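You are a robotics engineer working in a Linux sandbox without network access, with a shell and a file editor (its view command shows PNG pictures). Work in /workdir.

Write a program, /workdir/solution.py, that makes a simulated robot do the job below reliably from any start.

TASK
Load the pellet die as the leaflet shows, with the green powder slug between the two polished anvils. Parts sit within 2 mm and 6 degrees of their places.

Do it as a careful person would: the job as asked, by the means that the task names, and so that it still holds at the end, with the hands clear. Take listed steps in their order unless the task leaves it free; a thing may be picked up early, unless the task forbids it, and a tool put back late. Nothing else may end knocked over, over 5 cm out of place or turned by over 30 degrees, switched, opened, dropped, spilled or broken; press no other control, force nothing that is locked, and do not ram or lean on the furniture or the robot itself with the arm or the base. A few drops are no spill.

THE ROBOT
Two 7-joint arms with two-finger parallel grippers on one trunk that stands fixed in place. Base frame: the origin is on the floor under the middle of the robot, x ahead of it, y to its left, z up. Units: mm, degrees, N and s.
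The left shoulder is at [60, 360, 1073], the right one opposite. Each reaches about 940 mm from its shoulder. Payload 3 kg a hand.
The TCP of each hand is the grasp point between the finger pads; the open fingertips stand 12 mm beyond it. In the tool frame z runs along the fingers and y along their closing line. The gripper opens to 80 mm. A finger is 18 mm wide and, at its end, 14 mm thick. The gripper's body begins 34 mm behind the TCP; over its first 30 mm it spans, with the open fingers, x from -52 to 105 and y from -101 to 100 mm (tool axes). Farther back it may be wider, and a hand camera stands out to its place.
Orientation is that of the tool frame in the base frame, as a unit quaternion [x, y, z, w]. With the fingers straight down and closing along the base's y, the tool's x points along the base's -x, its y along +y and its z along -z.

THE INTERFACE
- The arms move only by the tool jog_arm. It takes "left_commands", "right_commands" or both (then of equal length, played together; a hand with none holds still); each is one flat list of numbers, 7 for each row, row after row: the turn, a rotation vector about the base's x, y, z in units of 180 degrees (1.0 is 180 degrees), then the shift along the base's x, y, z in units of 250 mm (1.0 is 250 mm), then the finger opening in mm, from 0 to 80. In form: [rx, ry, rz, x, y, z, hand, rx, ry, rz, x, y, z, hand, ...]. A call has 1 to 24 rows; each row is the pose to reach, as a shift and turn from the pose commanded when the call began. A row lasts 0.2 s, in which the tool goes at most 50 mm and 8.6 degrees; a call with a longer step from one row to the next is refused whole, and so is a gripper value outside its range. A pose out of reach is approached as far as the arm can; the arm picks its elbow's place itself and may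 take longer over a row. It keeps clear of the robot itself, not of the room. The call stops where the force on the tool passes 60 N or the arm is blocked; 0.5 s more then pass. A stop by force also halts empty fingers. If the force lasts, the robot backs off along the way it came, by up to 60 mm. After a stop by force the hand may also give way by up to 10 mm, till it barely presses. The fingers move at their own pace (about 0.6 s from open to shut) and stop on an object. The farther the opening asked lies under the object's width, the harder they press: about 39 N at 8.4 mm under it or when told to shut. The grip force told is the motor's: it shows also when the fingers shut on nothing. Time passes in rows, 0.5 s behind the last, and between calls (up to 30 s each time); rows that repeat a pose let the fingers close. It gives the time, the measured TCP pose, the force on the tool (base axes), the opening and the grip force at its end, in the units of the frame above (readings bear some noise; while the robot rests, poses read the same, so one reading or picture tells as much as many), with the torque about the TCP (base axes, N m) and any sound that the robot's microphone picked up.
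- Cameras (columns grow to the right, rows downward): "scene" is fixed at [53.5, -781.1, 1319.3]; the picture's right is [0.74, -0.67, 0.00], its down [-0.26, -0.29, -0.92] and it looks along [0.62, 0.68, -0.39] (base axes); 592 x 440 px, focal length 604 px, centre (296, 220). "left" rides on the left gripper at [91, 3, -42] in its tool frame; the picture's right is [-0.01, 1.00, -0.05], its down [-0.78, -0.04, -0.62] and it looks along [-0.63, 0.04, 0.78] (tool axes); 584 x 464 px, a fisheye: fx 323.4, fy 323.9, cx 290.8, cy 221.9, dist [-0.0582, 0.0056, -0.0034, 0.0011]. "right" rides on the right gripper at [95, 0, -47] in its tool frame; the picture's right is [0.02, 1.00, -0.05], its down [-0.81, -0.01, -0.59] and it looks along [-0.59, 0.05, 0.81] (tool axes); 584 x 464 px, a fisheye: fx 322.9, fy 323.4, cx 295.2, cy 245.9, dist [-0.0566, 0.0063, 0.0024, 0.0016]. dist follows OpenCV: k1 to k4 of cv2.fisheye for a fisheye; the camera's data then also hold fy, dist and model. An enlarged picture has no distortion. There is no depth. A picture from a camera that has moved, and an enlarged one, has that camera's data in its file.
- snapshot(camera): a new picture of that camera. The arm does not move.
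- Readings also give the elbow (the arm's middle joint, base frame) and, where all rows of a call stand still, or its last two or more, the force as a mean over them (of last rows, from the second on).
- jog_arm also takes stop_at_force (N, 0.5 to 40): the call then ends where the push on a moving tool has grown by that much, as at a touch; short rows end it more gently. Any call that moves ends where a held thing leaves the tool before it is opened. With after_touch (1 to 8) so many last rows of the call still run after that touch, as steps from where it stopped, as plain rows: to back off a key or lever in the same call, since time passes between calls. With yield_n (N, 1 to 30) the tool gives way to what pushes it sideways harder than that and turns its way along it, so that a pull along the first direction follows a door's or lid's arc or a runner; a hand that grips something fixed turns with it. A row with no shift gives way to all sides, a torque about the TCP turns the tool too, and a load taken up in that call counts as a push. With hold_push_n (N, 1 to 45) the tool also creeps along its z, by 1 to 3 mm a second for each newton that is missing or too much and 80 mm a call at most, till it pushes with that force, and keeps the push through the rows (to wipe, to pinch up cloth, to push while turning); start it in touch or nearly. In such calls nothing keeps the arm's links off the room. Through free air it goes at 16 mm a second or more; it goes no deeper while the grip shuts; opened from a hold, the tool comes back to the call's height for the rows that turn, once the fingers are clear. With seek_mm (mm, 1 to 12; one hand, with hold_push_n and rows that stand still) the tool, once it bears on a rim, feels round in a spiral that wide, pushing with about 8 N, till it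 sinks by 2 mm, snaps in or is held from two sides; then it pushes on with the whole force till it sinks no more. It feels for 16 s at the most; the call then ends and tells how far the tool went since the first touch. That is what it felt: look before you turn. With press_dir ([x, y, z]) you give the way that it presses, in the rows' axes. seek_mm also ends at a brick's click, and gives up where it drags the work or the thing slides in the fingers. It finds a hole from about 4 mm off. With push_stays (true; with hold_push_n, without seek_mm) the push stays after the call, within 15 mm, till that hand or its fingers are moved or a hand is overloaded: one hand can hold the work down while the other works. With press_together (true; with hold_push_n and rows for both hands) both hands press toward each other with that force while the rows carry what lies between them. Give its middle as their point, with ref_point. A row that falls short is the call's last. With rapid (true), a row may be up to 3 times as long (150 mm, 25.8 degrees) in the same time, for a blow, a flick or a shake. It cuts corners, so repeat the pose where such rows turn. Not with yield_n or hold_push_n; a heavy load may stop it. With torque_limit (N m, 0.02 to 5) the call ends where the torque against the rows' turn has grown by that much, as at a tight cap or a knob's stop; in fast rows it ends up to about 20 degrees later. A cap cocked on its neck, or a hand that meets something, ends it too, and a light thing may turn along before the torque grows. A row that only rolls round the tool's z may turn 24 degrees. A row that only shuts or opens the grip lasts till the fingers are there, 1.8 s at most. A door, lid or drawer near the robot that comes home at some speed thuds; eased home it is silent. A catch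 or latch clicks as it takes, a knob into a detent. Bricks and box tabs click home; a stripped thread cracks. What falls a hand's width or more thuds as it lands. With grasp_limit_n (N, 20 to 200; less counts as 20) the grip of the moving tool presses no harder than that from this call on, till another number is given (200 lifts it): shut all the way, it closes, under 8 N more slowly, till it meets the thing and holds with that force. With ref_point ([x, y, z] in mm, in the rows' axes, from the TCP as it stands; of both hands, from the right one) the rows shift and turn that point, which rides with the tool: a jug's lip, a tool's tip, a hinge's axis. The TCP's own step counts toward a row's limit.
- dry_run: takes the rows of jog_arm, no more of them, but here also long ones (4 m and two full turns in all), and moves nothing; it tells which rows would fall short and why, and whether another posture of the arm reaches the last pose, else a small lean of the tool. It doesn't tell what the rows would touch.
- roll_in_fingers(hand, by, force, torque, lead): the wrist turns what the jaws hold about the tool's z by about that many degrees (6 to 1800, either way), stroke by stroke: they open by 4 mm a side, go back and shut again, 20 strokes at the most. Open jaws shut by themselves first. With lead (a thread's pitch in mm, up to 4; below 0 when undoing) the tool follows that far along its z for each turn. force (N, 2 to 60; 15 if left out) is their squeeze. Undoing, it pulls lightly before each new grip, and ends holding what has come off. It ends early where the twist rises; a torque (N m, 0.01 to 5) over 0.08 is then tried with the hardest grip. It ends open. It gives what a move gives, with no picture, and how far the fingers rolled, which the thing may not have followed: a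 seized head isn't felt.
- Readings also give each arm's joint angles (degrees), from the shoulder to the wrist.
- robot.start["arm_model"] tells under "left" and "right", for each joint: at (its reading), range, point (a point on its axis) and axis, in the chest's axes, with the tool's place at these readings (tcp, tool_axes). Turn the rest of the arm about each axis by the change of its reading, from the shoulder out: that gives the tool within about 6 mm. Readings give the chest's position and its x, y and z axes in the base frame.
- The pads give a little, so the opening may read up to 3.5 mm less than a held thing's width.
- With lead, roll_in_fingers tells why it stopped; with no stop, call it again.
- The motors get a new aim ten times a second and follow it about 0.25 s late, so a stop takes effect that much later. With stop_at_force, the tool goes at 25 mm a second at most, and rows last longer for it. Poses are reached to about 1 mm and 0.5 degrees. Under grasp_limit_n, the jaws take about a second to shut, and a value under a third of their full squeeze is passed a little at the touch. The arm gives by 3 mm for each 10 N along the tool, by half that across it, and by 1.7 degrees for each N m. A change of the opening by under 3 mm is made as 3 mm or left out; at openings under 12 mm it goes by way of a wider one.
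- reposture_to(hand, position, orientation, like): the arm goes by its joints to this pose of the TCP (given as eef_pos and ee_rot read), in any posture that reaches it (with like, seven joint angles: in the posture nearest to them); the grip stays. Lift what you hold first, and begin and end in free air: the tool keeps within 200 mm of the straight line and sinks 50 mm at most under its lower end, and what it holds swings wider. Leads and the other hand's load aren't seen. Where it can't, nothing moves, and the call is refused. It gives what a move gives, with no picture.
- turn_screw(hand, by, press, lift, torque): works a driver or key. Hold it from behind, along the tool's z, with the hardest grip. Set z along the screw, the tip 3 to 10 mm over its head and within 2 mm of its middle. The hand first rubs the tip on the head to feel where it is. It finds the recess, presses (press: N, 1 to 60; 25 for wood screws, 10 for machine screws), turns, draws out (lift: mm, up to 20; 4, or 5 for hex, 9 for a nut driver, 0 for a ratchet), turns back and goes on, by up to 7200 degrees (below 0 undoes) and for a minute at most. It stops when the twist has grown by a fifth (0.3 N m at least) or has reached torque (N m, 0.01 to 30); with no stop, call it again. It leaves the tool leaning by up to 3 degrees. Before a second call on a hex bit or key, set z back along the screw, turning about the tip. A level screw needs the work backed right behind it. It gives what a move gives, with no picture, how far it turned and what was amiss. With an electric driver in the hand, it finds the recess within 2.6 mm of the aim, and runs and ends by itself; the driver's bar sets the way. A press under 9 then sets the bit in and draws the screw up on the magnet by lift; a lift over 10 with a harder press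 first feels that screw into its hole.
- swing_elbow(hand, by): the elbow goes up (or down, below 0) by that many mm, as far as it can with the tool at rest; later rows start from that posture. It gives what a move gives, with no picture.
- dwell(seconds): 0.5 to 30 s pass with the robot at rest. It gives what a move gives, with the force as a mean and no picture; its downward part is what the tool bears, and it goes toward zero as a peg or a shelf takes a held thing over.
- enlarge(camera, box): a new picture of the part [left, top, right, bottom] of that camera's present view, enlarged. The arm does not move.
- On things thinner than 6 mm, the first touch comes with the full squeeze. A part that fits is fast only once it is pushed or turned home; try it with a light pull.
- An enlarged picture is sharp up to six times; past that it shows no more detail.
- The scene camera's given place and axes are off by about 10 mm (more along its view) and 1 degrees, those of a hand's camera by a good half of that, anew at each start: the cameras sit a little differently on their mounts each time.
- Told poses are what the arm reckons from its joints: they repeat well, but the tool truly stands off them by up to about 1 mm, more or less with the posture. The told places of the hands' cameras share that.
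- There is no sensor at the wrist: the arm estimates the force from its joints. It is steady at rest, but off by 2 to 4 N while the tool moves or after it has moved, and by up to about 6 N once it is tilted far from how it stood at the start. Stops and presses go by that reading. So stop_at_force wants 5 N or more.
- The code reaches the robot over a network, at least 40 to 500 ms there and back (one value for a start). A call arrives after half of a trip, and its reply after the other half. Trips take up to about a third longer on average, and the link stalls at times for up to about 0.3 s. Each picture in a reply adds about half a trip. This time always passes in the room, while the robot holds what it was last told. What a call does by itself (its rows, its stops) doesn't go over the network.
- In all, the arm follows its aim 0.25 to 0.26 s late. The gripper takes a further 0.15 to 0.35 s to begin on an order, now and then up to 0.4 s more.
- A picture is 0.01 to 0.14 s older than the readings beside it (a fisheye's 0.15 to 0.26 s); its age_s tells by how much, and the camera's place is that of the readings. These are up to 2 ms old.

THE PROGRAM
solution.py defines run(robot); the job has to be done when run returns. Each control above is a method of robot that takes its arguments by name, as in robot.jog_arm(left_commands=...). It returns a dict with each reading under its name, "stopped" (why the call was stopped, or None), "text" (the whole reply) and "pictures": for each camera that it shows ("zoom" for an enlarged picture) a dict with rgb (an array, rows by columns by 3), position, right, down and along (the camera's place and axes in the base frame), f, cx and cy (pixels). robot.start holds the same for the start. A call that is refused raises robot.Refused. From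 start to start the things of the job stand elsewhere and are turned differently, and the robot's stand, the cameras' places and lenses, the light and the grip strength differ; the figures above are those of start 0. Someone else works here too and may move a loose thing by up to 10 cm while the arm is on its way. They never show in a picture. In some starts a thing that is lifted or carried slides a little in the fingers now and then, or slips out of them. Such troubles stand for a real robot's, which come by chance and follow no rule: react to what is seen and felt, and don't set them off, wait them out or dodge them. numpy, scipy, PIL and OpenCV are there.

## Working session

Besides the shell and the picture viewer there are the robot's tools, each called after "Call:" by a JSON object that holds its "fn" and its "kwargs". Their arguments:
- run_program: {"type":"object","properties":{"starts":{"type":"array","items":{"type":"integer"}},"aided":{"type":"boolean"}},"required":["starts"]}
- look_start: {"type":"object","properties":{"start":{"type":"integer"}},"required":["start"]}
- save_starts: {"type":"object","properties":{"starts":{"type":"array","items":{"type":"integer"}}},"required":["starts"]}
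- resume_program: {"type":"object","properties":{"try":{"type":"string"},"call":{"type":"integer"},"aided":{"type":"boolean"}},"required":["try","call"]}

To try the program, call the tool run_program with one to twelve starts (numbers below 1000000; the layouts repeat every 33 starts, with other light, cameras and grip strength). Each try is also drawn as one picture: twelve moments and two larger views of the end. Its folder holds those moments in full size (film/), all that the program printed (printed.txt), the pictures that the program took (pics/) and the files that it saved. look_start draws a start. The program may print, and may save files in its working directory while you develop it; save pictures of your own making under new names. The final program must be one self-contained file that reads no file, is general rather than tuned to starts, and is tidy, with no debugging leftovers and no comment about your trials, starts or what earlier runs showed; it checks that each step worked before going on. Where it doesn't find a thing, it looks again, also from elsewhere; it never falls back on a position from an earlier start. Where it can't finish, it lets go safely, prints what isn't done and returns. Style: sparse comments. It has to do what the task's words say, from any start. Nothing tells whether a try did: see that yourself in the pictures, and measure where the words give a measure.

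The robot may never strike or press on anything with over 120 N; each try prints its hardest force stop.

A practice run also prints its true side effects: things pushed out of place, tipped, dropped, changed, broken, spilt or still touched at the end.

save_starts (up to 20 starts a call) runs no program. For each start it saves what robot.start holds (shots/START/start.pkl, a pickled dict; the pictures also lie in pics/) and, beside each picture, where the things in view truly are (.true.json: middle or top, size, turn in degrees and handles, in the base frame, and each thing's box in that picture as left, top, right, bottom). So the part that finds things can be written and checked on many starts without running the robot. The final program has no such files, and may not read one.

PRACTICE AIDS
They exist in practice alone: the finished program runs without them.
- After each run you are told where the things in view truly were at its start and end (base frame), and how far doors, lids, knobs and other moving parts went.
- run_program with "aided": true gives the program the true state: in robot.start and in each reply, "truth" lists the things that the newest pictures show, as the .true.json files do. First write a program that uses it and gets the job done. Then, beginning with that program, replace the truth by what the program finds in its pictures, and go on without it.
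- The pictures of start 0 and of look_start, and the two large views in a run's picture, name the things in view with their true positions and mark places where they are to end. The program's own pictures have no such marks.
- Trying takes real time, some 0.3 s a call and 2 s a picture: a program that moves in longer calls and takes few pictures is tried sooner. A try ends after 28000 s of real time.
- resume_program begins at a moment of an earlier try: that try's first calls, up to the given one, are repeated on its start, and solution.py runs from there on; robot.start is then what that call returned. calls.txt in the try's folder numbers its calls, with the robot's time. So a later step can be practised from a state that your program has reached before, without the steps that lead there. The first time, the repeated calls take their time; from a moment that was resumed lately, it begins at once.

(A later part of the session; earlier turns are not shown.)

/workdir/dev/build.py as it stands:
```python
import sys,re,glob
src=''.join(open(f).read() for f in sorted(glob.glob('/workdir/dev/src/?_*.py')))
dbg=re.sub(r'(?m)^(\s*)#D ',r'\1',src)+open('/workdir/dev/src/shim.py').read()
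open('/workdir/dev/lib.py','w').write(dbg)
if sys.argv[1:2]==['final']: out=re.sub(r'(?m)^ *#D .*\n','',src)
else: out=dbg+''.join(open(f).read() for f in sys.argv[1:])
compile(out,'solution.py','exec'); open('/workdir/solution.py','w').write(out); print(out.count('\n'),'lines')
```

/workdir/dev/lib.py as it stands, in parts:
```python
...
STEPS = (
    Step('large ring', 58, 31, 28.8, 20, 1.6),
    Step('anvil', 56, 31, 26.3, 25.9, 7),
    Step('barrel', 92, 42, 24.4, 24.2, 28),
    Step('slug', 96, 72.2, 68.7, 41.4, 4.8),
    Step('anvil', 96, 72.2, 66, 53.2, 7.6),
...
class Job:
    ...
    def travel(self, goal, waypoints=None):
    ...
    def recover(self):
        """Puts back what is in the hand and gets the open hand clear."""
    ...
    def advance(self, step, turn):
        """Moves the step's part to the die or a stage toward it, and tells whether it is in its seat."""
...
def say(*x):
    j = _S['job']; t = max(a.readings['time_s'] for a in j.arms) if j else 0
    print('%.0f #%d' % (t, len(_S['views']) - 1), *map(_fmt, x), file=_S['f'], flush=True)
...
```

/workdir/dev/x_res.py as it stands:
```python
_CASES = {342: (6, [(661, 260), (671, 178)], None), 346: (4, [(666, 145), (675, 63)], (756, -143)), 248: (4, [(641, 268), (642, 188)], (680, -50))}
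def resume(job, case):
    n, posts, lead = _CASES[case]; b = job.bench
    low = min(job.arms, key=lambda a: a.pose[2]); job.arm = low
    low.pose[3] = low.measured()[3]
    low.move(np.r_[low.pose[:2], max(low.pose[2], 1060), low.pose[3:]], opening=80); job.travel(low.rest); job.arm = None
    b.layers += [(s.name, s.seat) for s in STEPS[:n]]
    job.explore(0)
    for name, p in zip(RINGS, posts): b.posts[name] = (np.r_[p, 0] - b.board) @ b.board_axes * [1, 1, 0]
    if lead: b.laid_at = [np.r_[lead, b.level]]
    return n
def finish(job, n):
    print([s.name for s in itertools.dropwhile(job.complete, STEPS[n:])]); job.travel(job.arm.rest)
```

Call:
{"fn": "run_program", "kwargs": {"starts": [396,398,399,401,403,404,406,407]}}

```text
start 396: the program ran to its end; ended at 444 s after 313 calls; force stops 0; side effects: none; picture: runs/079_start396/film.png
truly, at the start (base frame, mm): die foot middle [674.0, -72.0, 864.0], turned -161.0 degrees; large seal ring middle [661.0, 263.0, 869.0], turned -4.0 degrees; polished anvil middle [629.0, 105.0, 866.0], turned -113.0 degrees; die barrel middle [762.0, 256.0, 881.0], turned 99.0 degrees; green powder slug middle [667.0, 59.0, 864.0], turned -169.0 degrees; polished anvil middle [728.0, 99.0, 866.0], turned -60.0 degrees; long plunger middle [716.0, 31.0, 882.0], turned -51.0 degrees; small seal ring middle [658.0, 180.0, 869.0], turned -7.0 degrees; die parts board middle [700.0, 147.0, 860.0], turned -92.0 degrees; die leaflet middle [686.0, -392.0, 982.0], turned -90.0 degrees; balance power switch middle [907.0, 251.0, 895.0], turned to -7.0 degrees (shut -7.0, open 7.0)
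truly, at the end (base frame, mm): die foot middle [676.0, -74.0, 864.0], turned -161.0 degrees; large seal ring middle [673.0, -65.0, 870.0], turned -12.0 degrees; die barrel middle [673.0, -65.0, 896.0], turned 96.0 degrees; long plunger middle [673.0, -65.0, 939.0], turned -52.0 degrees; small seal ring middle [673.0, -65.0, 921.0], turned -8.0 degrees; die leaflet middle [686.0, -392.0, 982.0], turned -90.0 degrees
truly, parts that move: balance power switch turns from -7 (shut) to 7 (open) degrees: -7 at the start, -7 to -7 on the way, -7 at the end; balance tare button slides from 0 (shut) to 3 (open) mm: -0 at the start, -0 to -0 on the way, -0 at the end; hot plate stirrer heat dial turns from 0 (shut) to 240 (open) degrees: 200.2 at the start, 200.2 to 200.2 on the way, 200.2 at the end; hot plate stirrer power switch turns from -7 (shut) to 7 (open) degrees: -7 at the start, -7 to -7 on the way, -7 at the end; hot plate stirrer speed dial turns from 0 (shut) to 240 (open) degrees: 101.3 at the start, 101.3 to 101.3 on the way, 101.3 at the end; balance pan slides from -1 (shut) to 6 (open) mm: -0 at the start, -0 to -0 on the way, -0 at the end; main bench first top drawer slides from 0 (shut) to 370 (open) mm: 0 at the start, 0 to 0 on the way, 0 at the end
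The die is loaded.

start 398: the program ran to its end; ended at 509 s after 331 calls; force stops 1, the hardest at 60 N; side effects: none; picture: runs/079_start398/film.png
truly, at the start (base frame, mm): die foot middle [706.0, -221.0, 860.0], turned 143.0 degrees; large seal ring middle [710.0, 159.0, 864.0], turned -2.0 degrees; polished anvil middle [681.0, 35.0, 862.0], turned 156.0 degrees; die barrel middle [790.0, 159.0, 878.0], turned 3.0 degrees; green powder slug middle [678.0, -48.0, 860.0], turned -68.0 degrees; polished anvil middle [784.0, 26.0, 862.0], turned 152.0 degrees; long plunger middle [747.0, -56.0, 879.0], turned 133.0 degrees; small seal ring middle [698.0, 81.0, 864.0], turned 171.0 degrees; die leaflet middle [662.0, -489.0, 978.0], turned -95.0 degrees; die parts board middle [735.0, 46.0, 855.0], turned -99.0 degrees; balance power switch middle [952.0, 126.0, 892.0], turned to -7.0 degrees (shut -7.0, open 7.0); chalk suspension tube middle [862.0, -350.0, 897.0], turned -97.0 degrees; chalk suspension tube middle [854.0, -424.0, 897.0], turned -97.0 degrees; hot plate stirrer speed dial middle [894.0, -246.0, 900.0], turned to 6.0 degrees (shut 0.0, open 240.0); settled oxide tube middle [845.0, -499.0, 897.0], turned -97.0 degrees; yellow tube rack middle [852.0, -443.0, 869.0], turned -97.0 degrees
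truly, at the end (base frame, mm): die foot middle [706.0, -221.0, 860.0], turned 143.0 degrees; large seal ring middle [711.0, -214.0, 867.0], turned -134.0 degrees; polished anvil middle [712.0, -214.0, 878.0], turned 160.0 degrees; die barrel middle [712.0, -214.0, 893.0], turned -14.0 degrees; green powder slug middle [712.0, -214.0, 892.0], turned -106.0 degrees; polished anvil middle [712.0, -214.0, 905.0], turned 76.0 degrees; long plunger middle [712.0, -214.0, 937.0], turned 91.0 degrees; small seal ring middle [712.0, -214.0, 918.0], turned 139.0 degrees; die leaflet middle [662.0, -489.0, 978.0], turned -95.0 degrees
truly, parts that move: balance power switch turns from -7 (shut) to 7 (open) degrees: -7 at the start, -7 to -7 on the way, -7 at the end; hot plate stirrer speed dial turns from 0 (shut) to 240 (open) degrees: 6 at the start, 6 to 6 on the way, 6 at the end; balance tare button slides from 0 (shut) to 3 (open) mm: -0 at the start, -0 to -0 on the way, -0 at the end; hot plate stirrer heat dial turns from 0 (shut) to 240 (open) degrees: 107.9 at the start, 107.9 to 107.9 on the way, 107.9 at the end; hot plate stirrer power switch turns from -7 (shut) to 7 (open) degrees: -7 at the start, -7 to -7 on the way, -7 at the end; balance pan slides from -1 (shut) to 6 (open) mm: -0 at the start, -0 to -0 on the way, -0 at the end; main bench first top drawer slides from 0 (shut) to 370 (open) mm: 0 at the start, 0 to 0 on the way, 0 at the end
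The die is loaded.

start 399: the program ran to its end; ended at 432 s after 279 calls; force stops 0; side effects: none; picture: runs/079_start399/film.png
truly, at the start (base frame, mm): die foot middle [749.0, -226.0, 867.0], turned -104.0 degrees; large seal ring middle [724.0, 97.0, 870.0], turned -151.0 degrees; polished anvil middle [714.0, -28.0, 868.0], turned -149.0 degrees; die barrel middle [794.0, 76.0, 885.0], turned 122.0 degrees; green powder slug middle [793.0, -60.0, 866.0], turned -47.0 degrees; polished anvil middle [731.0, -122.0, 868.0], turned -105.0 degrees; long plunger middle [788.0, -118.0, 886.0], turned 112.0 degrees; small seal ring middle [720.0, 16.0, 870.0], turned 4.0 degrees; die leaflet middle [781.0, -523.0, 983.0], turned -91.0 degrees; die parts board middle [761.0, -13.0, 860.0], turned -91.0 degrees
truly, at the end (base frame, mm): die foot middle [749.0, -226.0, 867.0], turned -104.0 degrees; large seal ring middle [740.0, -224.0, 874.0], turned -166.0 degrees; polished anvil middle [740.0, -223.0, 886.0], turned -149.0 degrees; die barrel middle [740.0, -223.0, 902.0], turned 78.0 degrees; green powder slug middle [740.0, -223.0, 901.0], turned -26.0 degrees; polished anvil middle [740.0, -223.0, 916.0], turned -99.0 degrees; long plunger middle [741.0, -223.0, 951.0], turned 106.0 degrees; small seal ring middle [741.0, -223.0, 931.0], turned 11.0 degrees
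truly, parts that move: balance tare button slides from 0 (shut) to 3 (open) mm: -0 at the start, -0 to -0 on the way, -0 at the end; hot plate stirrer heat dial turns from 0 (shut) to 240 (open) degrees: 81.5 at the start, 81.5 to 81.5 on the way, 81.5 at the end; balance power switch turns from -7 (shut) to 7 (open) degrees: -7 at the start, -7 to -7 on the way, -7 at the end; hot plate stirrer power switch turns from -7 (shut) to 7 (open) degrees: -7 at the start, -7 to -7 on the way, -7 at the end; hot plate stirrer speed dial turns from 0 (shut) to 240 (open) degrees: 222.1 at the start, 222.1 to 222.1 on the way, 222.1 at the end; main bench first top drawer slides from 0 (shut) to 370 (open) mm: 0 at the start, 0 to 0 on the way, 0 at the end; balance pan slides from -1 (shut) to 6 (open) mm: 0 at the start, 0 to 0 on the way, 0 at the end
The die is loaded.

start 401: the program ran to its end; ended at 697 s after 356 calls; force stops 0; side effects: none; picture: runs/079_start401/film.png
truly, at the start (base frame, mm): die foot middle [741.0, -18.0, 873.0], turned 108.0 degrees; large seal ring middle [412.0, -106.0, 878.0], turned 95.0 degrees; polished anvil middle [527.0, 19.0, 875.0], turned -66.0 degrees; die barrel middle [378.0, -48.0, 891.0], turned -157.0 degrees; green powder slug middle [595.0, -28.0, 873.0], turned -123.0 degrees; polished anvil middle [535.0, -64.0, 875.0], turned 19.0 degrees; long plunger middle [604.0, 39.0, 892.0], turned 18.0 degrees; small seal ring middle [485.0, -75.0, 878.0], turned 94.0 degrees; hot plate stirrer middle [655.0, 320.0, 1047.0], turned 15.0 degrees; hot plate stirrer heat dial middle [633.0, 193.0, 917.0], turned to 163.2 degrees (shut 0.0, open 240.0); hot plate stirrer power switch middle [685.0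, 209.0, 909.0], turned to -7.0 degrees (shut -7.0, open 7.0); hot plate stirrer speed dial middle [739.0, 223.0, 917.0], turned to 34.4 degrees (shut 0.0, open 240.0); balance tare button middle [503.0, 185.0, 905.0], slid to -0.0 (shut 0.0, open 3.0); balance pan middle [397.0, 290.0, 938.0], slid to -0.0 (shut -1.0, open 6.0); glass rod middle [667.0, 124.0, 861.0], turned 7.0 degrees; die parts board middle [496.0, -28.0, 868.0], turned 24.0 degrees
truly, at the end (base frame, mm): die foot middle [742.0, -18.0, 873.0], turned 108.0 degrees; large seal ring middle [750.0, -16.0, 880.0], turned 169.0 degrees; polished anvil middle [750.0, -15.0, 919.0], turned -119.0 degrees; die barrel middle [751.0, -15.0, 906.0], turned -158.0 degrees; green powder slug middle [751.0, -15.0, 905.0], turned -144.0 degrees; polished anvil middle [750.0, -15.0, 891.0], turned -81.0 degrees; long plunger middle [751.0, -15.0, 951.0], turned 23.0 degrees; small seal ring middle [751.0, -15.0, 932.0], turned 101.0 degrees; balance pan middle [397.0, 290.0, 938.0], slid to -0.0 (shut -1.0, open 6.0); balance middle [410.0, 253.0, 892.0], turned 19.0 degrees; balance tare button middle [503.0, 185.0, 905.0], slid to -0.0 (shut 0.0, open 3.0); balance power switch middle [379.0, 139.0, 905.0], turned to -7.0 degrees (shut -7.0, open 7.0); hot plate stirrer middle [655.0, 320.0, 1047.0], turned 15.0 degrees; hot plate stirrer heat dial middle [633.0, 193.0, 917.0], turned to 163.2 degrees (shut 0.0, open 240.0)
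truly, parts that move: hot plate stirrer heat dial turns from 0 (shut) to 240 (open) degrees: 163.2 at the start, 163.2 to 163.2 on the way, 163.2 at the end; hot plate stirrer power switch turns from -7 (shut) to 7 (open) degrees: -7 at the start, -7 to -7 on the way, -7 at the end; hot plate stirrer speed dial turns from 0 (shut) to 240 (open) degrees: 34.4 at the start, 34.4 to 34.4 on the way, 34.4 at the end; balance tare button slides from 0 (shut) to 3 (open) mm: -0 at the start, -0 to -0 on the way, -0 at the end; balance pan slides from -1 (shut) to 6 (open) mm: -0 at the start, -0 to -0 on the way, -0 at the end; balance power switch turns from -7 (shut) to 7 (open) degrees: -7 at the start, -7 to -7 on the way, -7 at the end; main bench first top drawer slides from 0 (shut) to 370 (open) mm: 61.5 at the start, 61.5 to 61.5 on the way, 61.5 at the end
Trying again: the large ring slipped out of the fingers.
Trying again: the barrel slipped out of the fingers.
The die is loaded.

start 403: the program ran to its end; ended at 419 s after 288 calls; force stops 0; side effects: none; picture: runs/079_start403/film.png
truly, at the start (base frame, mm): die foot middle [740.0, -5.0, 874.0], turned 79.0 degrees; large seal ring middle [757.0, 339.0, 881.0], turned 168.0 degrees; polished anvil middle [723.0, 167.0, 878.0], turned -103.0 degrees; die barrel middle [829.0, 341.0, 893.0], turned -18.0 degrees; green powder slug middle [720.0, 93.0, 876.0], turned 24.0 degrees; polished anvil middle [809.0, 149.0, 878.0], turned -62.0 degrees; long plunger middle [807.0, 108.0, 894.0], turned 166.0 degrees; small seal ring middle [743.0, 255.0, 881.0], turned 171.0 degrees; die leaflet middle [820.0, -296.0, 992.0], turned -86.0 degrees; die parts board middle [778.0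, 217.0, 871.0], turned -99.0 degrees
truly, at the end (base frame, mm): die foot middle [740.0, -5.0, 874.0], turned 79.0 degrees; large seal ring middle [747.0, -7.0, 880.0], turned 166.0 degrees; die barrel middle [748.0, -7.0, 905.0], turned -21.0 degrees; long plunger middle [748.0, -7.0, 949.0], turned 164.0 degrees; small seal ring middle [749.0, -7.0, 931.0], turned -180.0 degrees
truly, parts that move: balance tare button slides from 0 (shut) to 3 (open) mm: -0 at the start, -0 to -0 on the way, -0 at the end; balance power switch turns from -7 (shut) to 7 (open) degrees: -7 at the start, -7 to -7 on the way, -7 at the end; hot plate stirrer heat dial turns from 0 (shut) to 240 (open) degrees: 63.9 at the start, 63.9 to 63.9 on the way, 63.9 at the end; hot plate stirrer power switch turns from -7 (shut) to 7 (open) degrees: -7 at the start, -7 to -7 on the way, -7 at the end; balance pan slides from -1 (shut) to 6 (open) mm: 0 at the start, 0 to 0 on the way, 0 at the end; hot plate stirrer speed dial turns from 0 (shut) to 240 (open) degrees: 93.3 at the start, 93.3 to 93.3 on the way, 93.3 at the end; main bench first top drawer slides from 0 (shut) to 370 (open) mm: 0 at the start, 0 to 0 on the way, 0 at the end
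The die is loaded.

start 404: the program ran to its end; ended at 489 s after 300 calls; force stops 0; side effects: none; picture: runs/079_start404/film.png
truly, at the start (base frame, mm): die foot middle [743.0, -14.0, 875.0], turned -11.0 degrees; large seal ring middle [701.0, 340.0, 877.0], turned 0.0 degrees; polished anvil middle [714.0, 177.0, 876.0], turned 116.0 degrees; die barrel middle [800.0, 343.0, 893.0], turned -125.0 degrees; green powder slug middle [708.0, 131.0, 874.0], turned 29.0 degrees; polished anvil middle [767.0, 194.0, 876.0], turned -21.0 degrees; long plunger middle [769.0, 127.0, 894.0], turned 92.0 degrees; small seal ring middle [701.0, 259.0, 877.0], turned -166.0 degrees; die leaflet middle [773.0, -303.0, 990.0], turned -85.0 degrees; die parts board middle [745.0, 230.0, 868.0], turned -89.0 degrees
truly, at the end (base frame, mm): die foot middle [743.0, -14.0, 875.0], turned -11.0 degrees; large seal ring middle [741.0, -24.0, 882.0], turned 6.0 degrees; die barrel middle [742.0, -22.0, 911.0], turned -132.0 degrees; long plunger middle [742.0, -23.0, 960.0], turned 89.0 degrees; small seal ring middle [741.0, -23.0, 939.0], turned -152.0 degrees
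truly, parts that move: balance tare button slides from 0 (shut) to 3 (open) mm: -0 at the start, -0 to -0 on the way, -0 at the end; balance power switch turns from -7 (shut) to 7 (open) degrees: -7 at the start, -7 to -7 on the way, -7 at the end; hot plate stirrer heat dial turns from 0 (shut) to 240 (open) degrees: 158.3 at the start, 158.3 to 158.3 on the way, 158.3 at the end; hot plate stirrer power switch turns from -7 (shut) to 7 (open) degrees: -7 at the start, -7 to -7 on the way, -7 at the end; hot plate stirrer speed dial turns from 0 (shut) to 240 (open) degrees: 127 at the start, 127 to 127 on the way, 127 at the end; main bench first top drawer slides from 0 (shut) to 370 (open) mm: 0 at the start, 0 to 0 on the way, 0 at the end; balance pan slides from -1 (shut) to 6 (open) mm: -0 at the start, -0 to -0 on the way, -0 at the end
Trying again: the small ring slipped out of the fingers.
Trying again: the small ring slipped out of the fingers.
The die is loaded.

start 406: the program ran to its end; ended at 394 s after 254 calls; force stops 0; side effects: none; picture: runs/079_start406/film.png
truly, at the start (base frame, mm): die foot middle [743.0, 30.0, 870.0], turned -32.0 degrees; large seal ring middle [697.0, 352.0, 876.0], turned -170.0 degrees; polished anvil middle [713.0, 191.0, 873.0], turned 136.0 degrees; die barrel middle [766.0, 385.0, 890.0], turned 7.0 degrees; green powder slug middle [736.0, 151.0, 871.0], turned -165.0 degrees; polished anvil middle [797.0, 242.0, 873.0], turned -71.0 degrees; long plunger middle [803.0, 168.0, 891.0], turned -43.0 degrees; small seal ring middle [716.0, 272.0, 876.0], turned 175.0 degrees; die leaflet middle [800.0, -283.0, 987.0], turned -84.0 degrees; die parts board middle [757.0, 248.0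, 866.0], turned -78.0 degrees
truly, at the end (base frame, mm): die foot middle [744.0, 30.0, 870.0], turned -38.0 degrees; large seal ring middle [738.0, 23.0, 878.0], turned -167.0 degrees; die barrel middle [738.0, 22.0, 905.0], turned 2.0 degrees; long plunger middle [737.0, 22.0, 953.0], turned -47.0 degrees; small seal ring middle [737.0, 21.0, 933.0], turned 172.0 degrees
truly, parts that move: balance tare button slides from 0 (shut) to 3 (open) mm: -0 at the start, -0 to -0 on the way, -0 at the end; hot plate stirrer heat dial turns from 0 (shut) to 240 (open) degrees: 98.6 at the start, 98.6 to 98.6 on the way, 98.6 at the end; balance power switch turns from -7 (shut) to 7 (open) degrees: -7 at the start, -7 to -7 on the way, -7 at the end; hot plate stirrer power switch turns from -7 (shut) to 7 (open) degrees: -7 at the start, -7 to -7 on the way, -7 at the end; hot plate stirrer speed dial turns from 0 (shut) to 240 (open) degrees: 66.4 at the start, 66.4 to 66.4 on the way, 66.4 at the end; balance pan slides from -1 (shut) to 6 (open) mm: -0 at the start, -0 to -0 on the way, -0 at the end; main bench first top drawer slides from 0 (shut) to 370 (open) mm: 0 at the start, 0 to 0 on the way, 0 at the end
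The die is loaded.

start 407: the program ran to its end; ended at 983 s after 445 calls; force stops 1, the hardest at 60 N; side effects: none; picture: runs/079_start407/film.png
truly, at the start (base frame, mm): die foot middle [711.0, -13.0, 873.0], turned 138.0 degrees; large seal ring middle [744.0, 340.0, 879.0], turned -179.0 degrees; polished anvil middle [740.0, 184.0, 876.0], turned -95.0 degrees; die barrel middle [812.0, 318.0, 891.0], turned -21.0 degrees; green powder slug middle [711.0, 132.0, 874.0], turned -117.0 degrees; polished anvil middle [794.0, 180.0, 876.0], turned 112.0 degrees; long plunger middle [805.0, 140.0, 892.0], turned 127.0 degrees; small seal ring middle [740.0, 263.0, 879.0], turned 177.0 degrees; die leaflet middle [818.0, -280.0, 991.0], turned -86.0 degrees; chalk suspension tube middle [972.0, -159.0, 906.0], turned -88.0 degrees; chalk suspension tube middle [974.0, -228.0, 906.0], turned -88.0 degrees; hot plate stirrer power switch middle [980.0, 5.0, 909.0], turned to -7.0 degrees (shut -7.0, open 7.0); yellow tube rack middle [975.0, -245.0, 880.0], turned -88.0 degrees; glass rod middle [932.0, 34.0, 862.0], turned -88.0 degrees; die parts board middle [779.0, 232.0, 870.0], turned -93.0 degrees; hot plate stirrer heat dial middle [978.0, 59.0, 917.0], turned to 134.5 degrees (shut 0.0, open 240.0)
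truly, at the end (base frame, mm): die foot middle [711.0, -13.0, 873.0], turned 138.0 degrees; large seal ring middle [714.0, 33.0, 874.0], turned 61.0 degrees; polished anvil middle [740.0, 184.0, 876.0], turned -95.0 degrees; die barrel middle [813.0, 317.0, 891.0], turned -20.0 degrees; green powder slug middle [711.0, 131.0, 874.0], turned -116.0 degrees; polished anvil middle [794.0, 179.0, 876.0], turned 112.0 degrees; long plunger middle [804.0, 139.0, 892.0], turned 127.0 degrees; small seal ring middle [740.0, 263.0, 879.0], turned 177.0 degrees
truly, parts that move: hot plate stirrer power switch turns from -7 (shut) to 7 (open) degrees: -7 at the start, -7 to -7 on the way, -7 at the end; hot plate stirrer heat dial turns from 0 (shut) to 240 (open) degrees: 134.5 at the start, 134.5 to 134.5 on the way, 134.5 at the end; balance tare button slides from 0 (shut) to 3 (open) mm: -0 at the start, -0 to -0 on the way, -0 at the end; balance power switch turns from -7 (shut) to 7 (open) degrees: -7 at the start, -7 to -7 on the way, -7 at the end; hot plate stirrer speed dial turns from 0 (shut) to 240 (open) degrees: 21.8 at the start, 21.8 to 21.8 on the way, 21.8 at the end; balance pan slides from -1 (shut) to 6 (open) mm: 0 at the start, 0 to 0 on the way, 0 at the end; main bench first top drawer slides from 0 (shut) to 370 (open) mm: 0 at the start, 0 to 0 on the way, 0 at the end
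Trying again: the large ring is not between the fingers.
Trying again: the large ring lies otherwise than it seemed.
Trying again: the large ring is not between the fingers.
Trying again: the large ring is not where it was seen.
Trying again: the large ring lies otherwise than it seemed.
Trying again: the large ring slipped out of the fingers.
Trying again: the large ring lies otherwise than it seemed.
Trying again: the large ring lies otherwise than it seemed.
Trying again: the large ring lies otherwise than it seemed.
Trying again: the large ring lies otherwise than it seemed.
Trying again: the large ring is not where it was seen.
Not put in: large ring, anvil, barrel, slug, anvil, plunger, small ring.
```

View /workdir/runs/079_start407/film.png

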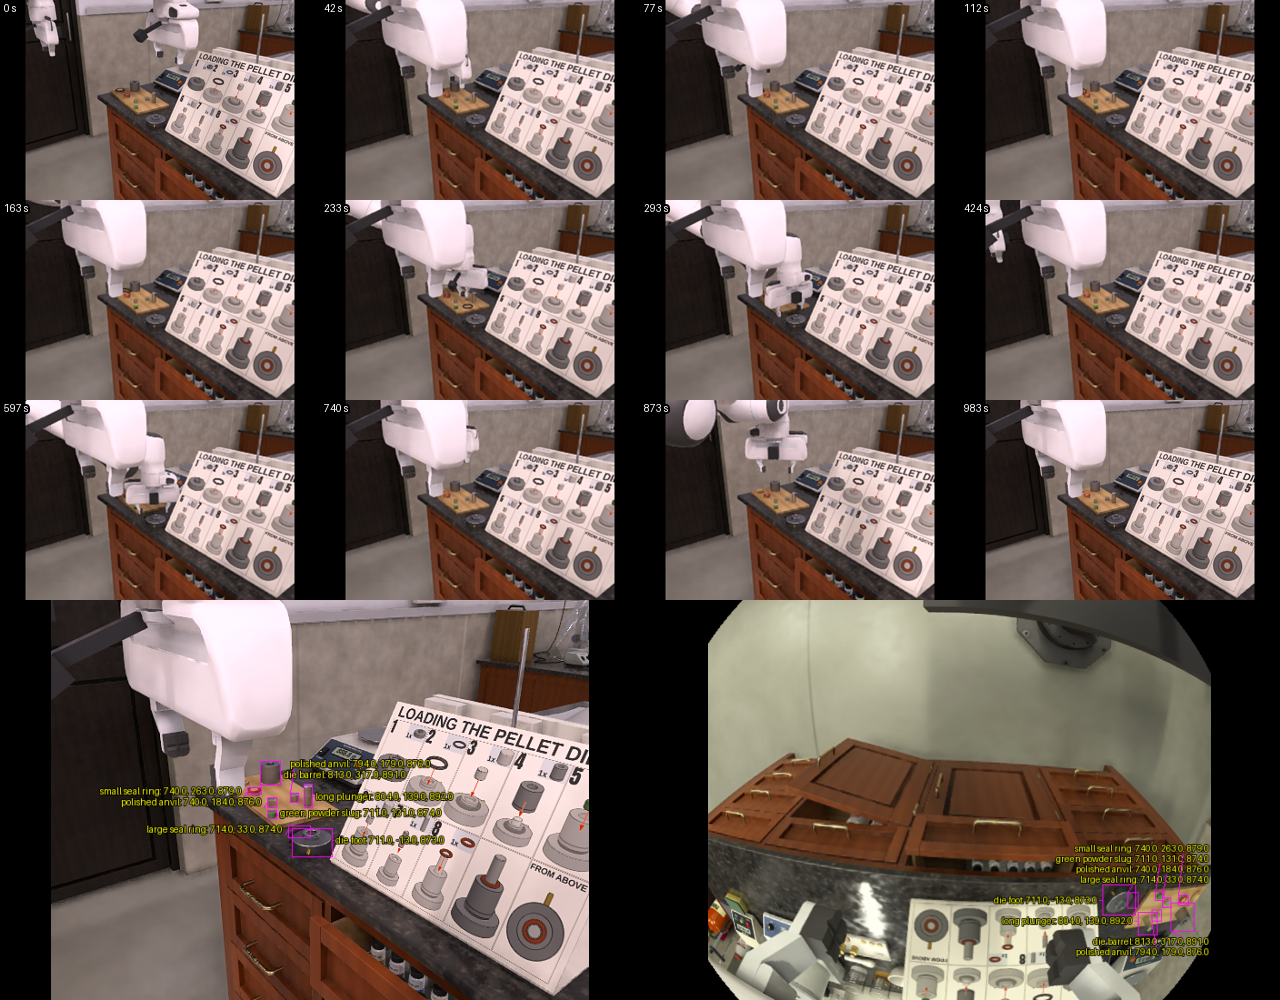

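```bash
cd /workdir && ls runs/079_start407 runs/079_start407/pics | tr '\n' ' ' | sed 's/[0-9]*_[a-z]*.json //g' | cut -c1-2500; echo; cat dev/tile.py; cat dev/replay.py | head -30
```

```text
runs/079_start407: calls.txt film film.png pics printed.txt solution.py  runs/079_start407/pics: 000_left.png 000_right.png 000_scene.png 005_zoom.png 006_zoom.png 008_zoom.png 009_zoom.png 013_left.png 017_left.png 020_left.png 024_left.png 028_left.png 029_zoom.png 033_left.png 034_zoom.png 037_left.png 039_zoom.png 043_left.png 046_left.png 050_zoom.png 061_zoom.png 065_zoom.png 074_left.png 078_left.png 082_zoom.png 087_left.png 090_left.png 095_zoom.png 103_left.png 107_left.png 112_zoom.png 118_left.png 121_left.png 126_zoom.png 132_left.png 140_left.png 143_zoom.png 149_zoom.png 153_zoom.png 161_left.png 164_left.png 168_zoom.png 173_zoom.png 175_zoom.png 180_left.png 183_left.png 188_zoom.png 199_left.png 202_left.png 206_zoom.png 218_left.png 221_left.png 225_zoom.png 236_left.png 241_left.png 246_zoom.png 252_zoom.png 253_zoom.png 255_zoom.png 256_zoom.png 267_right.png 270_right.png 279_zoom.png 294_left.png 298_left.png 302_zoom.png 306_left.png 309_left.png 313_zoom.png 324_left.png 327_left.png 330_zoom.png 340_left.png 343_left.png 346_zoom.png 351_left.png 356_left.png 360_zoom.png 371_left.png 374_left.png 378_zoom.png 389_left.png 395_left.png 398_zoom.png 403_left.png 406_left.png 410_zoom.png 422_left.png 425_left.png 428_zoom.png 432_left.png 435_left.png 439_zoom.png 455_right.png 458_right.png 464_zoom.png 477_left.png 480_left.png 485_left.png 488_left.png 493_left.png 497_zoom.png 

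import sys,cv2,numpy as np
cols,size=int(sys.argv[1]),int(sys.argv[2]); ims=[]
for f in sys.argv[3:]:
    im=cv2.imread(f); s=size/max(im.shape[:2]); im=cv2.resize(im,None,fx=s,fy=s,interpolation=cv2.INTER_AREA); t=np.zeros((size,size,3),np.uint8); t[:im.shape[0],:im.shape[1]]=im[:size,:size]
    cv2.putText(t,f.split('/')[-1][:-4],(4,16),0,.55,(0,255,255),1); ims.append(t)
while len(ims)%cols: ims.append(ims[0]*0)
cv2.imwrite('/workdir/dev/m1.png',np.vstack([np.hstack(ims[i:i+cols]) for i in range(0,len(ims),cols)]))
"""replay.py RUN [mem]: plays a recorded try through the final build and compares the calls."""
import sys,re,glob,pickle,numpy as np,resource,time
src=re.sub(r'(?m)^ *#D .*\n','',''.join(open(f).read() for f in sorted(glob.glob('/workdir/dev/src/?_*.py'))))
G={'__name__':'sol'}; exec(compile(src,'sol','exec'),G)
class Done(BaseException): pass
class R:
    class Refused(Exception): pass
    def __init__(s,run): s.f=open(f'/workdir/runs/{run}/tape.pkl','rb'); s.start=pickle.load(s.f); s.n=0; s.worst=0; s.peak=0
    def __getattr__(s,name):
        def call(**kw):
            n,k,reply=pickle.load(s.f); s.n+=1
            m=resource.getrusage(0).ru_maxrss//1024
            if n!=name or set(k)!=set(kw): raise Done(f'call {s.n}: {name} instead of {n}')
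            for a in k:
                if 'commands' in a: s.worst=max(s.worst,abs((np.array(k[a][-7:])-kw[a][-7:])*[180,180,180,250,250,250,1]).max())
            if isinstance(reply,str): raise s.Refused(reply)
            reply.pop('truth',None); return reply
        return call
r=R(sys.argv[1])
try: G['run'](r)
except Done as e: print('DIVERGED',e)
print(sys.argv[1],'calls',r.n,'worst',round(r.worst,3),'MB',resource.getrusage(0).ru_maxrss//1024,'cpu',round(time.process_time(),1))
```

```bash
cd /workdir/runs/079_start407/pics && python3 ../../../dev/tile.py 6 260 $(for n in 050 061 065 082 095 112 126 143 149 153 168 173 175 188 206 225 246 252 253 255 256 279 302 313 330 346 360 410 464 497; do echo ${n}_zoom.png; done)
```

```text
(no output)
```

View /workdir/dev/m1.png

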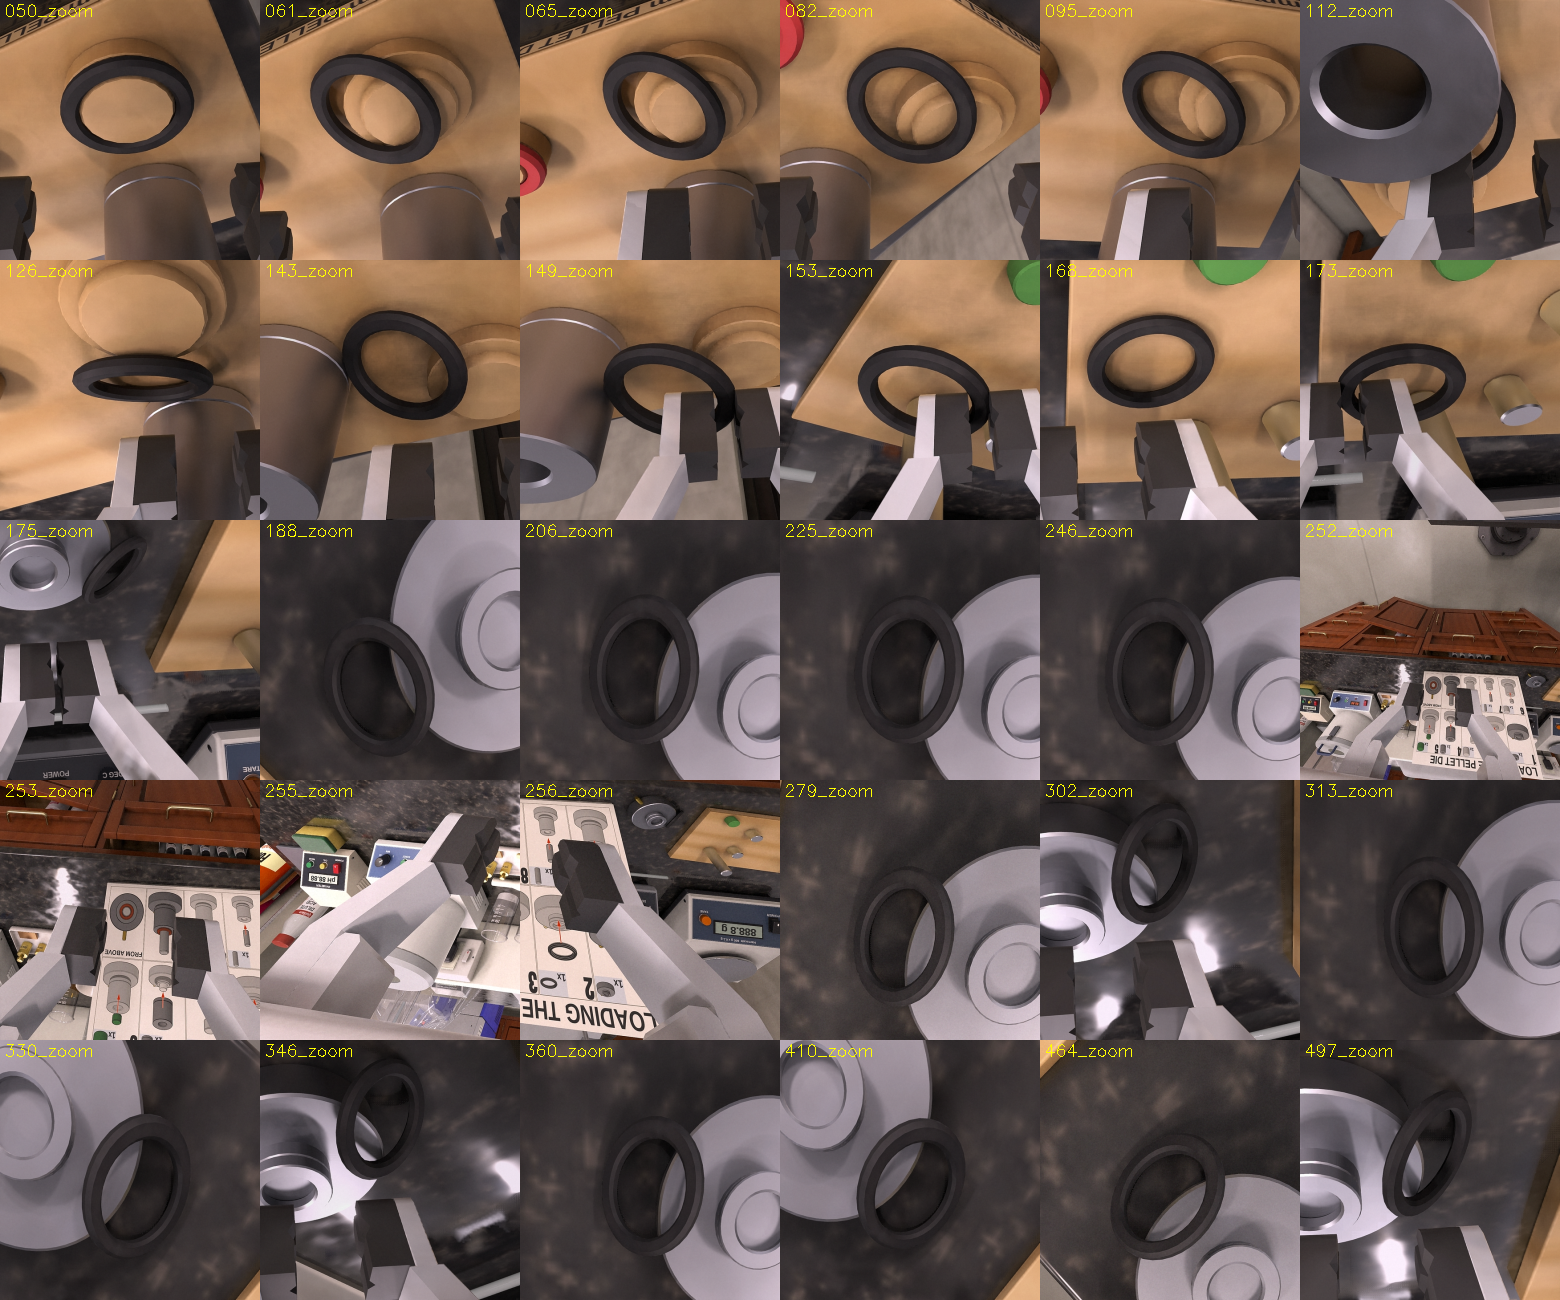

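```bash
cd /workdir && python3 dev/build.py
```

```text
1827 lines
```

Call:
{"fn": "run_program", "kwargs": {"starts": [407,398], "aided": true}}

```text
start 407: the program ran to its end; ended at 519 s after 290 calls; force stops 0; side effects: none; picture: runs/080_start407/film.png
truly, at the start (base frame, mm): die foot middle [711.0, -13.0, 873.0], turned 138.0 degrees; large seal ring middle [744.0, 340.0, 879.0], turned -179.0 degrees; polished anvil middle [740.0, 184.0, 876.0], turned -95.0 degrees; die barrel middle [812.0, 318.0, 891.0], turned -21.0 degrees; green powder slug middle [711.0, 132.0, 874.0], turned -117.0 degrees; polished anvil middle [794.0, 180.0, 876.0], turned 112.0 degrees; long plunger middle [805.0, 140.0, 892.0], turned 127.0 degrees; small seal ring middle [740.0, 263.0, 879.0], turned 177.0 degrees; die leaflet middle [818.0, -280.0, 991.0], turned -86.0 degrees; chalk suspension tube middle [972.0, -159.0, 906.0], turned -88.0 degrees; chalk suspension tube middle [974.0, -228.0, 906.0], turned -88.0 degrees; hot plate stirrer power switch middle [980.0, 5.0, 909.0], turned to -7.0 degrees (shut -7.0, open 7.0); yellow tube rack middle [975.0, -245.0, 880.0], turned -88.0 degrees; glass rod middle [932.0, 34.0, 862.0], turned -88.0 degrees; die parts board middle [779.0, 232.0, 870.0], turned -93.0 degrees; hot plate stirrer heat dial middle [978.0, 59.0, 917.0], turned to 134.5 degrees (shut 0.0, open 240.0)
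truly, at the end (base frame, mm): die foot middle [711.0, -13.0, 873.0], turned 138.0 degrees; large seal ring middle [717.0, -6.0, 879.0], turned -111.0 degrees; die barrel middle [717.0, -7.0, 904.0], turned -23.0 degrees; long plunger middle [716.0, -7.0, 946.0], turned 130.0 degrees; small seal ring middle [716.0, -7.0, 928.0], turned -180.0 degrees
truly, parts that move: hot plate stirrer power switch turns from -7 (shut) to 7 (open) degrees: -7 at the start, -7 to -7 on the way, -7 at the end; hot plate stirrer heat dial turns from 0 (shut) to 240 (open) degrees: 134.5 at the start, 134.5 to 134.5 on the way, 134.5 at the end; balance tare button slides from 0 (shut) to 3 (open) mm: -0 at the start, -0 to -0 on the way, -0 at the end; balance power switch turns from -7 (shut) to 7 (open) degrees: -7 at the start, -7 to -7 on the way, -7 at the end; hot plate stirrer speed dial turns from 0 (shut) to 240 (open) degrees: 21.8 at the start, 21.8 to 21.8 on the way, 21.8 at the end; balance pan slides from -1 (shut) to 6 (open) mm: 0 at the start, 0 to 0 on the way, 0 at the end; main bench first top drawer slides from 0 (shut) to 370 (open) mm: 0 at the start, 0 to 0 on the way, 0 at the end
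Trying again: the large ring is not between the fingers.
Trying again: the large ring lies otherwise than it seemed.
Trying again: the large ring slipped out of the fingers.
The die is loaded.

start 398: the program ran to its end; ended at 634 s after 414 calls; force stops 0; side effects: none; picture: runs/080_start398/film.png
truly, at the start (base frame, mm): die foot middle [706.0, -221.0, 860.0], turned 143.0 degrees; large seal ring middle [710.0, 159.0, 864.0], turned -2.0 degrees; polished anvil middle [681.0, 35.0, 862.0], turned 156.0 degrees; die barrel middle [790.0, 159.0, 878.0], turned 3.0 degrees; green powder slug middle [678.0, -48.0, 860.0], turned -68.0 degrees; polished anvil middle [784.0, 26.0, 862.0], turned 152.0 degrees; long plunger middle [747.0, -56.0, 879.0], turned 133.0 degrees; small seal ring middle [698.0, 81.0, 864.0], turned 171.0 degrees; die leaflet middle [662.0, -489.0, 978.0], turned -95.0 degrees; die parts board middle [735.0, 46.0, 855.0], turned -99.0 degrees; balance power switch middle [952.0, 126.0, 892.0], turned to -7.0 degrees (shut -7.0, open 7.0); chalk suspension tube middle [862.0, -350.0, 897.0], turned -97.0 degrees; chalk suspension tube middle [854.0, -424.0, 897.0], turned -97.0 degrees; hot plate stirrer speed dial middle [894.0, -246.0, 900.0], turned to 6.0 degrees (shut 0.0, open 240.0); settled oxide tube middle [845.0, -499.0, 897.0], turned -97.0 degrees; yellow tube rack middle [852.0, -443.0, 869.0], turned -97.0 degrees
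truly, at the end (base frame, mm): die foot middle [706.0, -221.0, 860.0], turned 143.0 degrees; large seal ring middle [711.0, -214.0, 867.0], turned -121.0 degrees; polished anvil middle [712.0, -214.0, 878.0], turned 160.0 degrees; die barrel middle [712.0, -214.0, 893.0], turned -13.0 degrees; green powder slug middle [712.0, -214.0, 892.0], turned -106.0 degrees; polished anvil middle [712.0, -214.0, 905.0], turned 73.0 degrees; long plunger middle [712.0, -214.0, 937.0], turned 101.0 degrees; small seal ring middle [712.0, -214.0, 918.0], turned 159.0 degrees; die leaflet middle [662.0, -489.0, 978.0], turned -95.0 degrees
truly, parts that move: balance power switch turns from -7 (shut) to 7 (open) degrees: -7 at the start, -7 to -7 on the way, -7 at the end; hot plate stirrer speed dial turns from 0 (shut) to 240 (open) degrees: 6 at the start, 6 to 6 on the way, 6 at the end; balance tare button slides from 0 (shut) to 3 (open) mm: -0 at the start, -0 to -0 on the way, -0 at the end; hot plate stirrer heat dial turns from 0 (shut) to 240 (open) degrees: 107.9 at the start, 107.9 to 107.9 on the way, 107.9 at the end; hot plate stirrer power switch turns from -7 (shut) to 7 (open) degrees: -7 at the start, -7 to -7 on the way, -7 at the end; balance pan slides from -1 (shut) to 6 (open) mm: -0 at the start, -0 to -0 on the way, -0 at the end; main bench first top drawer slides from 0 (shut) to 370 (open) mm: 0 at the start, 0 to 0 on the way, 0 at the end
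Trying again: the large ring slipped out of the fingers.
Trying again: the large ring lies otherwise than it seemed.
Trying again: the plunger slipped out of the fingers.
Trying again: the small ring could not be lifted.
The die is loaded.
```

```bash
cd /workdir && python3 dev/sum.py 80; grep -B2 -A1 "passed its" runs/080*/out.txt | cut -c1-280
```

```text
== 080_start398 634 #78 cpu 33.64 MB 319 | The die is loaded.
    T la/l0/7> [#15 SETBA the large ring slipped out of the fingers] T [#18 SETBA the large ring lies otherwise than it seemed] la/l0/7> [#23 STOP the force on the tool changed ] la/r0/2 U an/r-8/1 ba/l0/6> ba/r0/1 sl/r0/0 an/r-8/2 pl/r0/0 {#63 load 0.16 -5.4 -47.1 90.1} [#63 SETBA the plunger slipped out of the fingers] pl/r0/1 sm/r0/0:::.::..:..:..:..:.:.:.:.:.:. [#72 SETBA the small ring could not be lifted] sm/r0/0.^
== 080_start407 519 #74 cpu 33.83 MB 316 | The die is loaded.
    T la/l0/5> [#14 SETBA the large ring is not between the fingers] T [#17 SETBA the large ring lies otherwise than it seemed] la/l0/5> [#21 SETBA the large ring slipped out of the fingers] [#24 ASIDE barrel 0.001 [759.5 116.1 868.6 0.0 0.0]] la/l0/11> {#32 load 0.42 4.7 2.0 -7.8} la/l0/0 an/l0/0 ba/l0/0 sl/l0/0 an/l0/0 pl/l0/0 sm/l0/0.^
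```

```bash
cd /workdir && grep -n "enlarge\|snapshot" runs/079_start407/calls.txt | sed -n 33,44p | tr '\n' ';'; cat dev/x_a.py; sed -n '/#12 inspect/,/#24 ASIDE/p' runs/080_start407/out.txt | grep -v "route\|weigh\|settle\|board" | cut -c1-200
```

```text
113:113 196.9 s snapshot;116:116 205.9 s enlarge;121:121 215.2 s enlarge;124:124 221.9 s enlarge;131:131 237.2 s snapshot;134:134 241.1 s snapshot;137:137 246.9 s enlarge;142:142 256.0 s enlarge;144:144 259.0 s enlarge;148:148 266.5 s snapshot;151:151 270.4 s snapshot;155:155 282.3 s enlarge;def experiment(job):
    x = job.robot.start['time_s']
    finish(job, resume(job, 342 if x > 420 else 346))
64 #12 inspect large ring [744.1 340.5 876.7 -0.0 -0.1] share 0.806 moved [0.4 0.3 0.1] ERR[0.1 0.5 -0.0] yaw -179
74 #12 tipped 43.20 31.00 [0.800 0.100 1.900]
82 #13 inspect large ring [738.3 330.3 877.0 20.6 -11.4] share 0.911 moved [-1.9 -3.1 0.3] ERR[-0.1 -0.5 0.1] tilt 24 yaw 179
82 #13 PLAN large ring 5.43 left [738.3 330.3 877.0 20.6 -11.4] lean 0 yaws 158.3 197.5 18.60 [759.0 116.2 868.6 0.0 0.0]
88 #14 inspect large ring [738.1 330.2 877.0 20.6 -11.4] share 0.880 moved [-0.3 -0.1 -0.0] ERR[-0.4 -0.6 0.1] tilt 24 yaw 179
94 #14 STOP stopped in row 4 (left hand): the held thing left the tool; the comman [743.7 345.4 897.5 158.3 -0.0 0.2] aim [743.7 345.3 897.6 158.3 0.0 0.0] [0.600 -0.900 1.600] 4.30 0.100 [-5.4 34.9 7
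94 #14 gripped 4.30 0.100 6.24
94 #14 SETBACK the large ring is not between the fingers
105 #16 find large ring [50.9 49.5 49.1 47.7] ERR[0.6 -0.5 -5.1] tilt 22 yaw -162
105 #16 TIP large ring -1.953 left 221.4 -1
112 #17 inspect large ring [740.6 321.2 876.3 21.7 -2.9] share 0.895 moved [-0.9 1.6 -0.3] ERR[-0.5 0.3 -0.5] tilt 22 yaw -162
112 #17 SETBACK the large ring lies otherwise than it seemed
123 #19 PLAN large ring 5.36 left [740.6 321.2 876.3 21.7 -2.9] lean 0 yaws 181.5 213.6 18.60 [758.8 116.3 868.6 0.0 0.0]
130 #20 inspect large ring [740.9 321.0 876.3 21.7 -2.8] share 0.938 moved [0.2 -0.1 0.0] ERR[-0.2 0.2 -0.5] tilt 22 yaw -162
138 #20 gripped 6.30 45.60 6.24
139 #20 STOP stopped in row 2 (left hand): the held thing left the tool; the comman [740.0 337.2 904.7 181.4 -0.1 -0.1] aim [740.1 337.4 914.5 181.5 0.0 0.0] [-1.000 0.500 1.300] 0.000 0.100 [-3.1 33.
139 #21 load large ring share 0.694 False moved [15.6 -6.6 -9.2 17.0 9.7] 0.000 0.100 ERR[-0.1 0.4 -0.4] tilt 19 yaw -107
139 #21 SETBACK the large ring slipped out of the fingers
153 #23 find large ring [52.5 52.3 51.1 49.9] ERR[1.6 2.6 -7.1] tilt 19 yaw -107
162 #24 inspect large ring [756.0 312.2 875.1 17.0 8.1] share 0.946 moved [-2.6 -1.4 6.5] ERR[-0.6 0.5 0.3] tilt 19 yaw -107
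162 #24 ASIDE barrel 0.001 [759.5 116.1 868.6 0.0 0.0]
```

```bash
cd /workdir && sed -i 's/^_CASES = {/_CASES = {407: (0, [(744, 340), (740, 263)], None), /' dev/x_res.py && cat > dev/x_a.py <<'E'
def experiment(job):
    resume(job, 407)
    for turn in (0, 0, 0, 25, -25):
        try:
            if job.advance(STEPS[0], turn): print('DONE'); break
        except Setback as e: say('SETBACK', e); print(e); job.recover()
    job.travel(job.arm.rest)
E
python3 dev/build.py dev/x_res.py dev/x_a.py
```

```text
1847 lines
```

Call:
{"fn": "resume_program", "kwargs": {"try": "079_start407", "call": 145, "aided": true}}

```text
start 407: the program ran to its end; ended at 512 s after 120 calls; force stops 1, the hardest at 60 N; side effects: none; picture: runs/081_start407/film.png
truly, at the start (base frame, mm): die foot middle [711.0, -13.0, 873.0], turned 138.0 degrees; large seal ring middle [744.0, 340.0, 879.0], turned -179.0 degrees; polished anvil middle [740.0, 184.0, 876.0], turned -95.0 degrees; die barrel middle [812.0, 318.0, 891.0], turned -21.0 degrees; green powder slug middle [711.0, 132.0, 874.0], turned -117.0 degrees; polished anvil middle [794.0, 180.0, 876.0], turned 112.0 degrees; long plunger middle [805.0, 140.0, 892.0], turned 127.0 degrees; small seal ring middle [740.0, 263.0, 879.0], turned 177.0 degrees; die leaflet middle [818.0, -280.0, 991.0], turned -86.0 degrees; chalk suspension tube middle [972.0, -159.0, 906.0], turned -88.0 degrees; chalk suspension tube middle [974.0, -228.0, 906.0], turned -88.0 degrees; hot plate stirrer power switch middle [980.0, 5.0, 909.0], turned to -7.0 degrees (shut -7.0, open 7.0); yellow tube rack middle [975.0, -245.0, 880.0], turned -88.0 degrees; glass rod middle [932.0, 34.0, 862.0], turned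 -88.0 degrees; die parts board middle [779.0, 232.0, 870.0], turned -93.0 degrees; hot plate stirrer heat dial middle [978.0, 59.0, 917.0], turned to 134.5 degrees (shut 0.0, open 240.0)
truly, at the end (base frame, mm): die foot middle [711.0, -13.0, 873.0], turned 138.0 degrees; large seal ring middle [722.0, 35.0, 873.0], turned 63.0 degrees; polished anvil middle [740.0, 184.0, 876.0], turned -95.0 degrees; die barrel middle [813.0, 317.0, 891.0], turned -20.0 degrees; green powder slug middle [711.0, 131.0, 874.0], turned -116.0 degrees; polished anvil middle [794.0, 179.0, 876.0], turned 112.0 degrees; long plunger middle [804.0, 139.0, 892.0], turned 127.0 degrees; small seal ring middle [740.0, 263.0, 879.0], turned 177.0 degrees
truly, parts that move: hot plate stirrer power switch turns from -7 (shut) to 7 (open) degrees: -7 at the start, -7 to -7 on the way, -7 at the end; hot plate stirrer heat dial turns from 0 (shut) to 240 (open) degrees: 134.5 at the start, 134.5 to 134.5 on the way, 134.5 at the end; balance tare button slides from 0 (shut) to 3 (open) mm: -0 at the start, -0 to -0 on the way, -0 at the end; balance power switch turns from -7 (shut) to 7 (open) degrees: -7 at the start, -7 to -7 on the way, -7 at the end; balance pan slides from -1 (shut) to 6 (open) mm: 0 at the start, 0 to 0 on the way, 0 at the end; main bench first top drawer slides from 0 (shut) to 370 (open) mm: 0 at the start, 0 to 0 on the way, 0 at the end; hot plate stirrer speed dial turns from 0 (shut) to 240 (open) degrees: 21.8 at the start, 21.8 to 21.8 on the way, 21.8 at the end
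the large ring is not where it was seen
```

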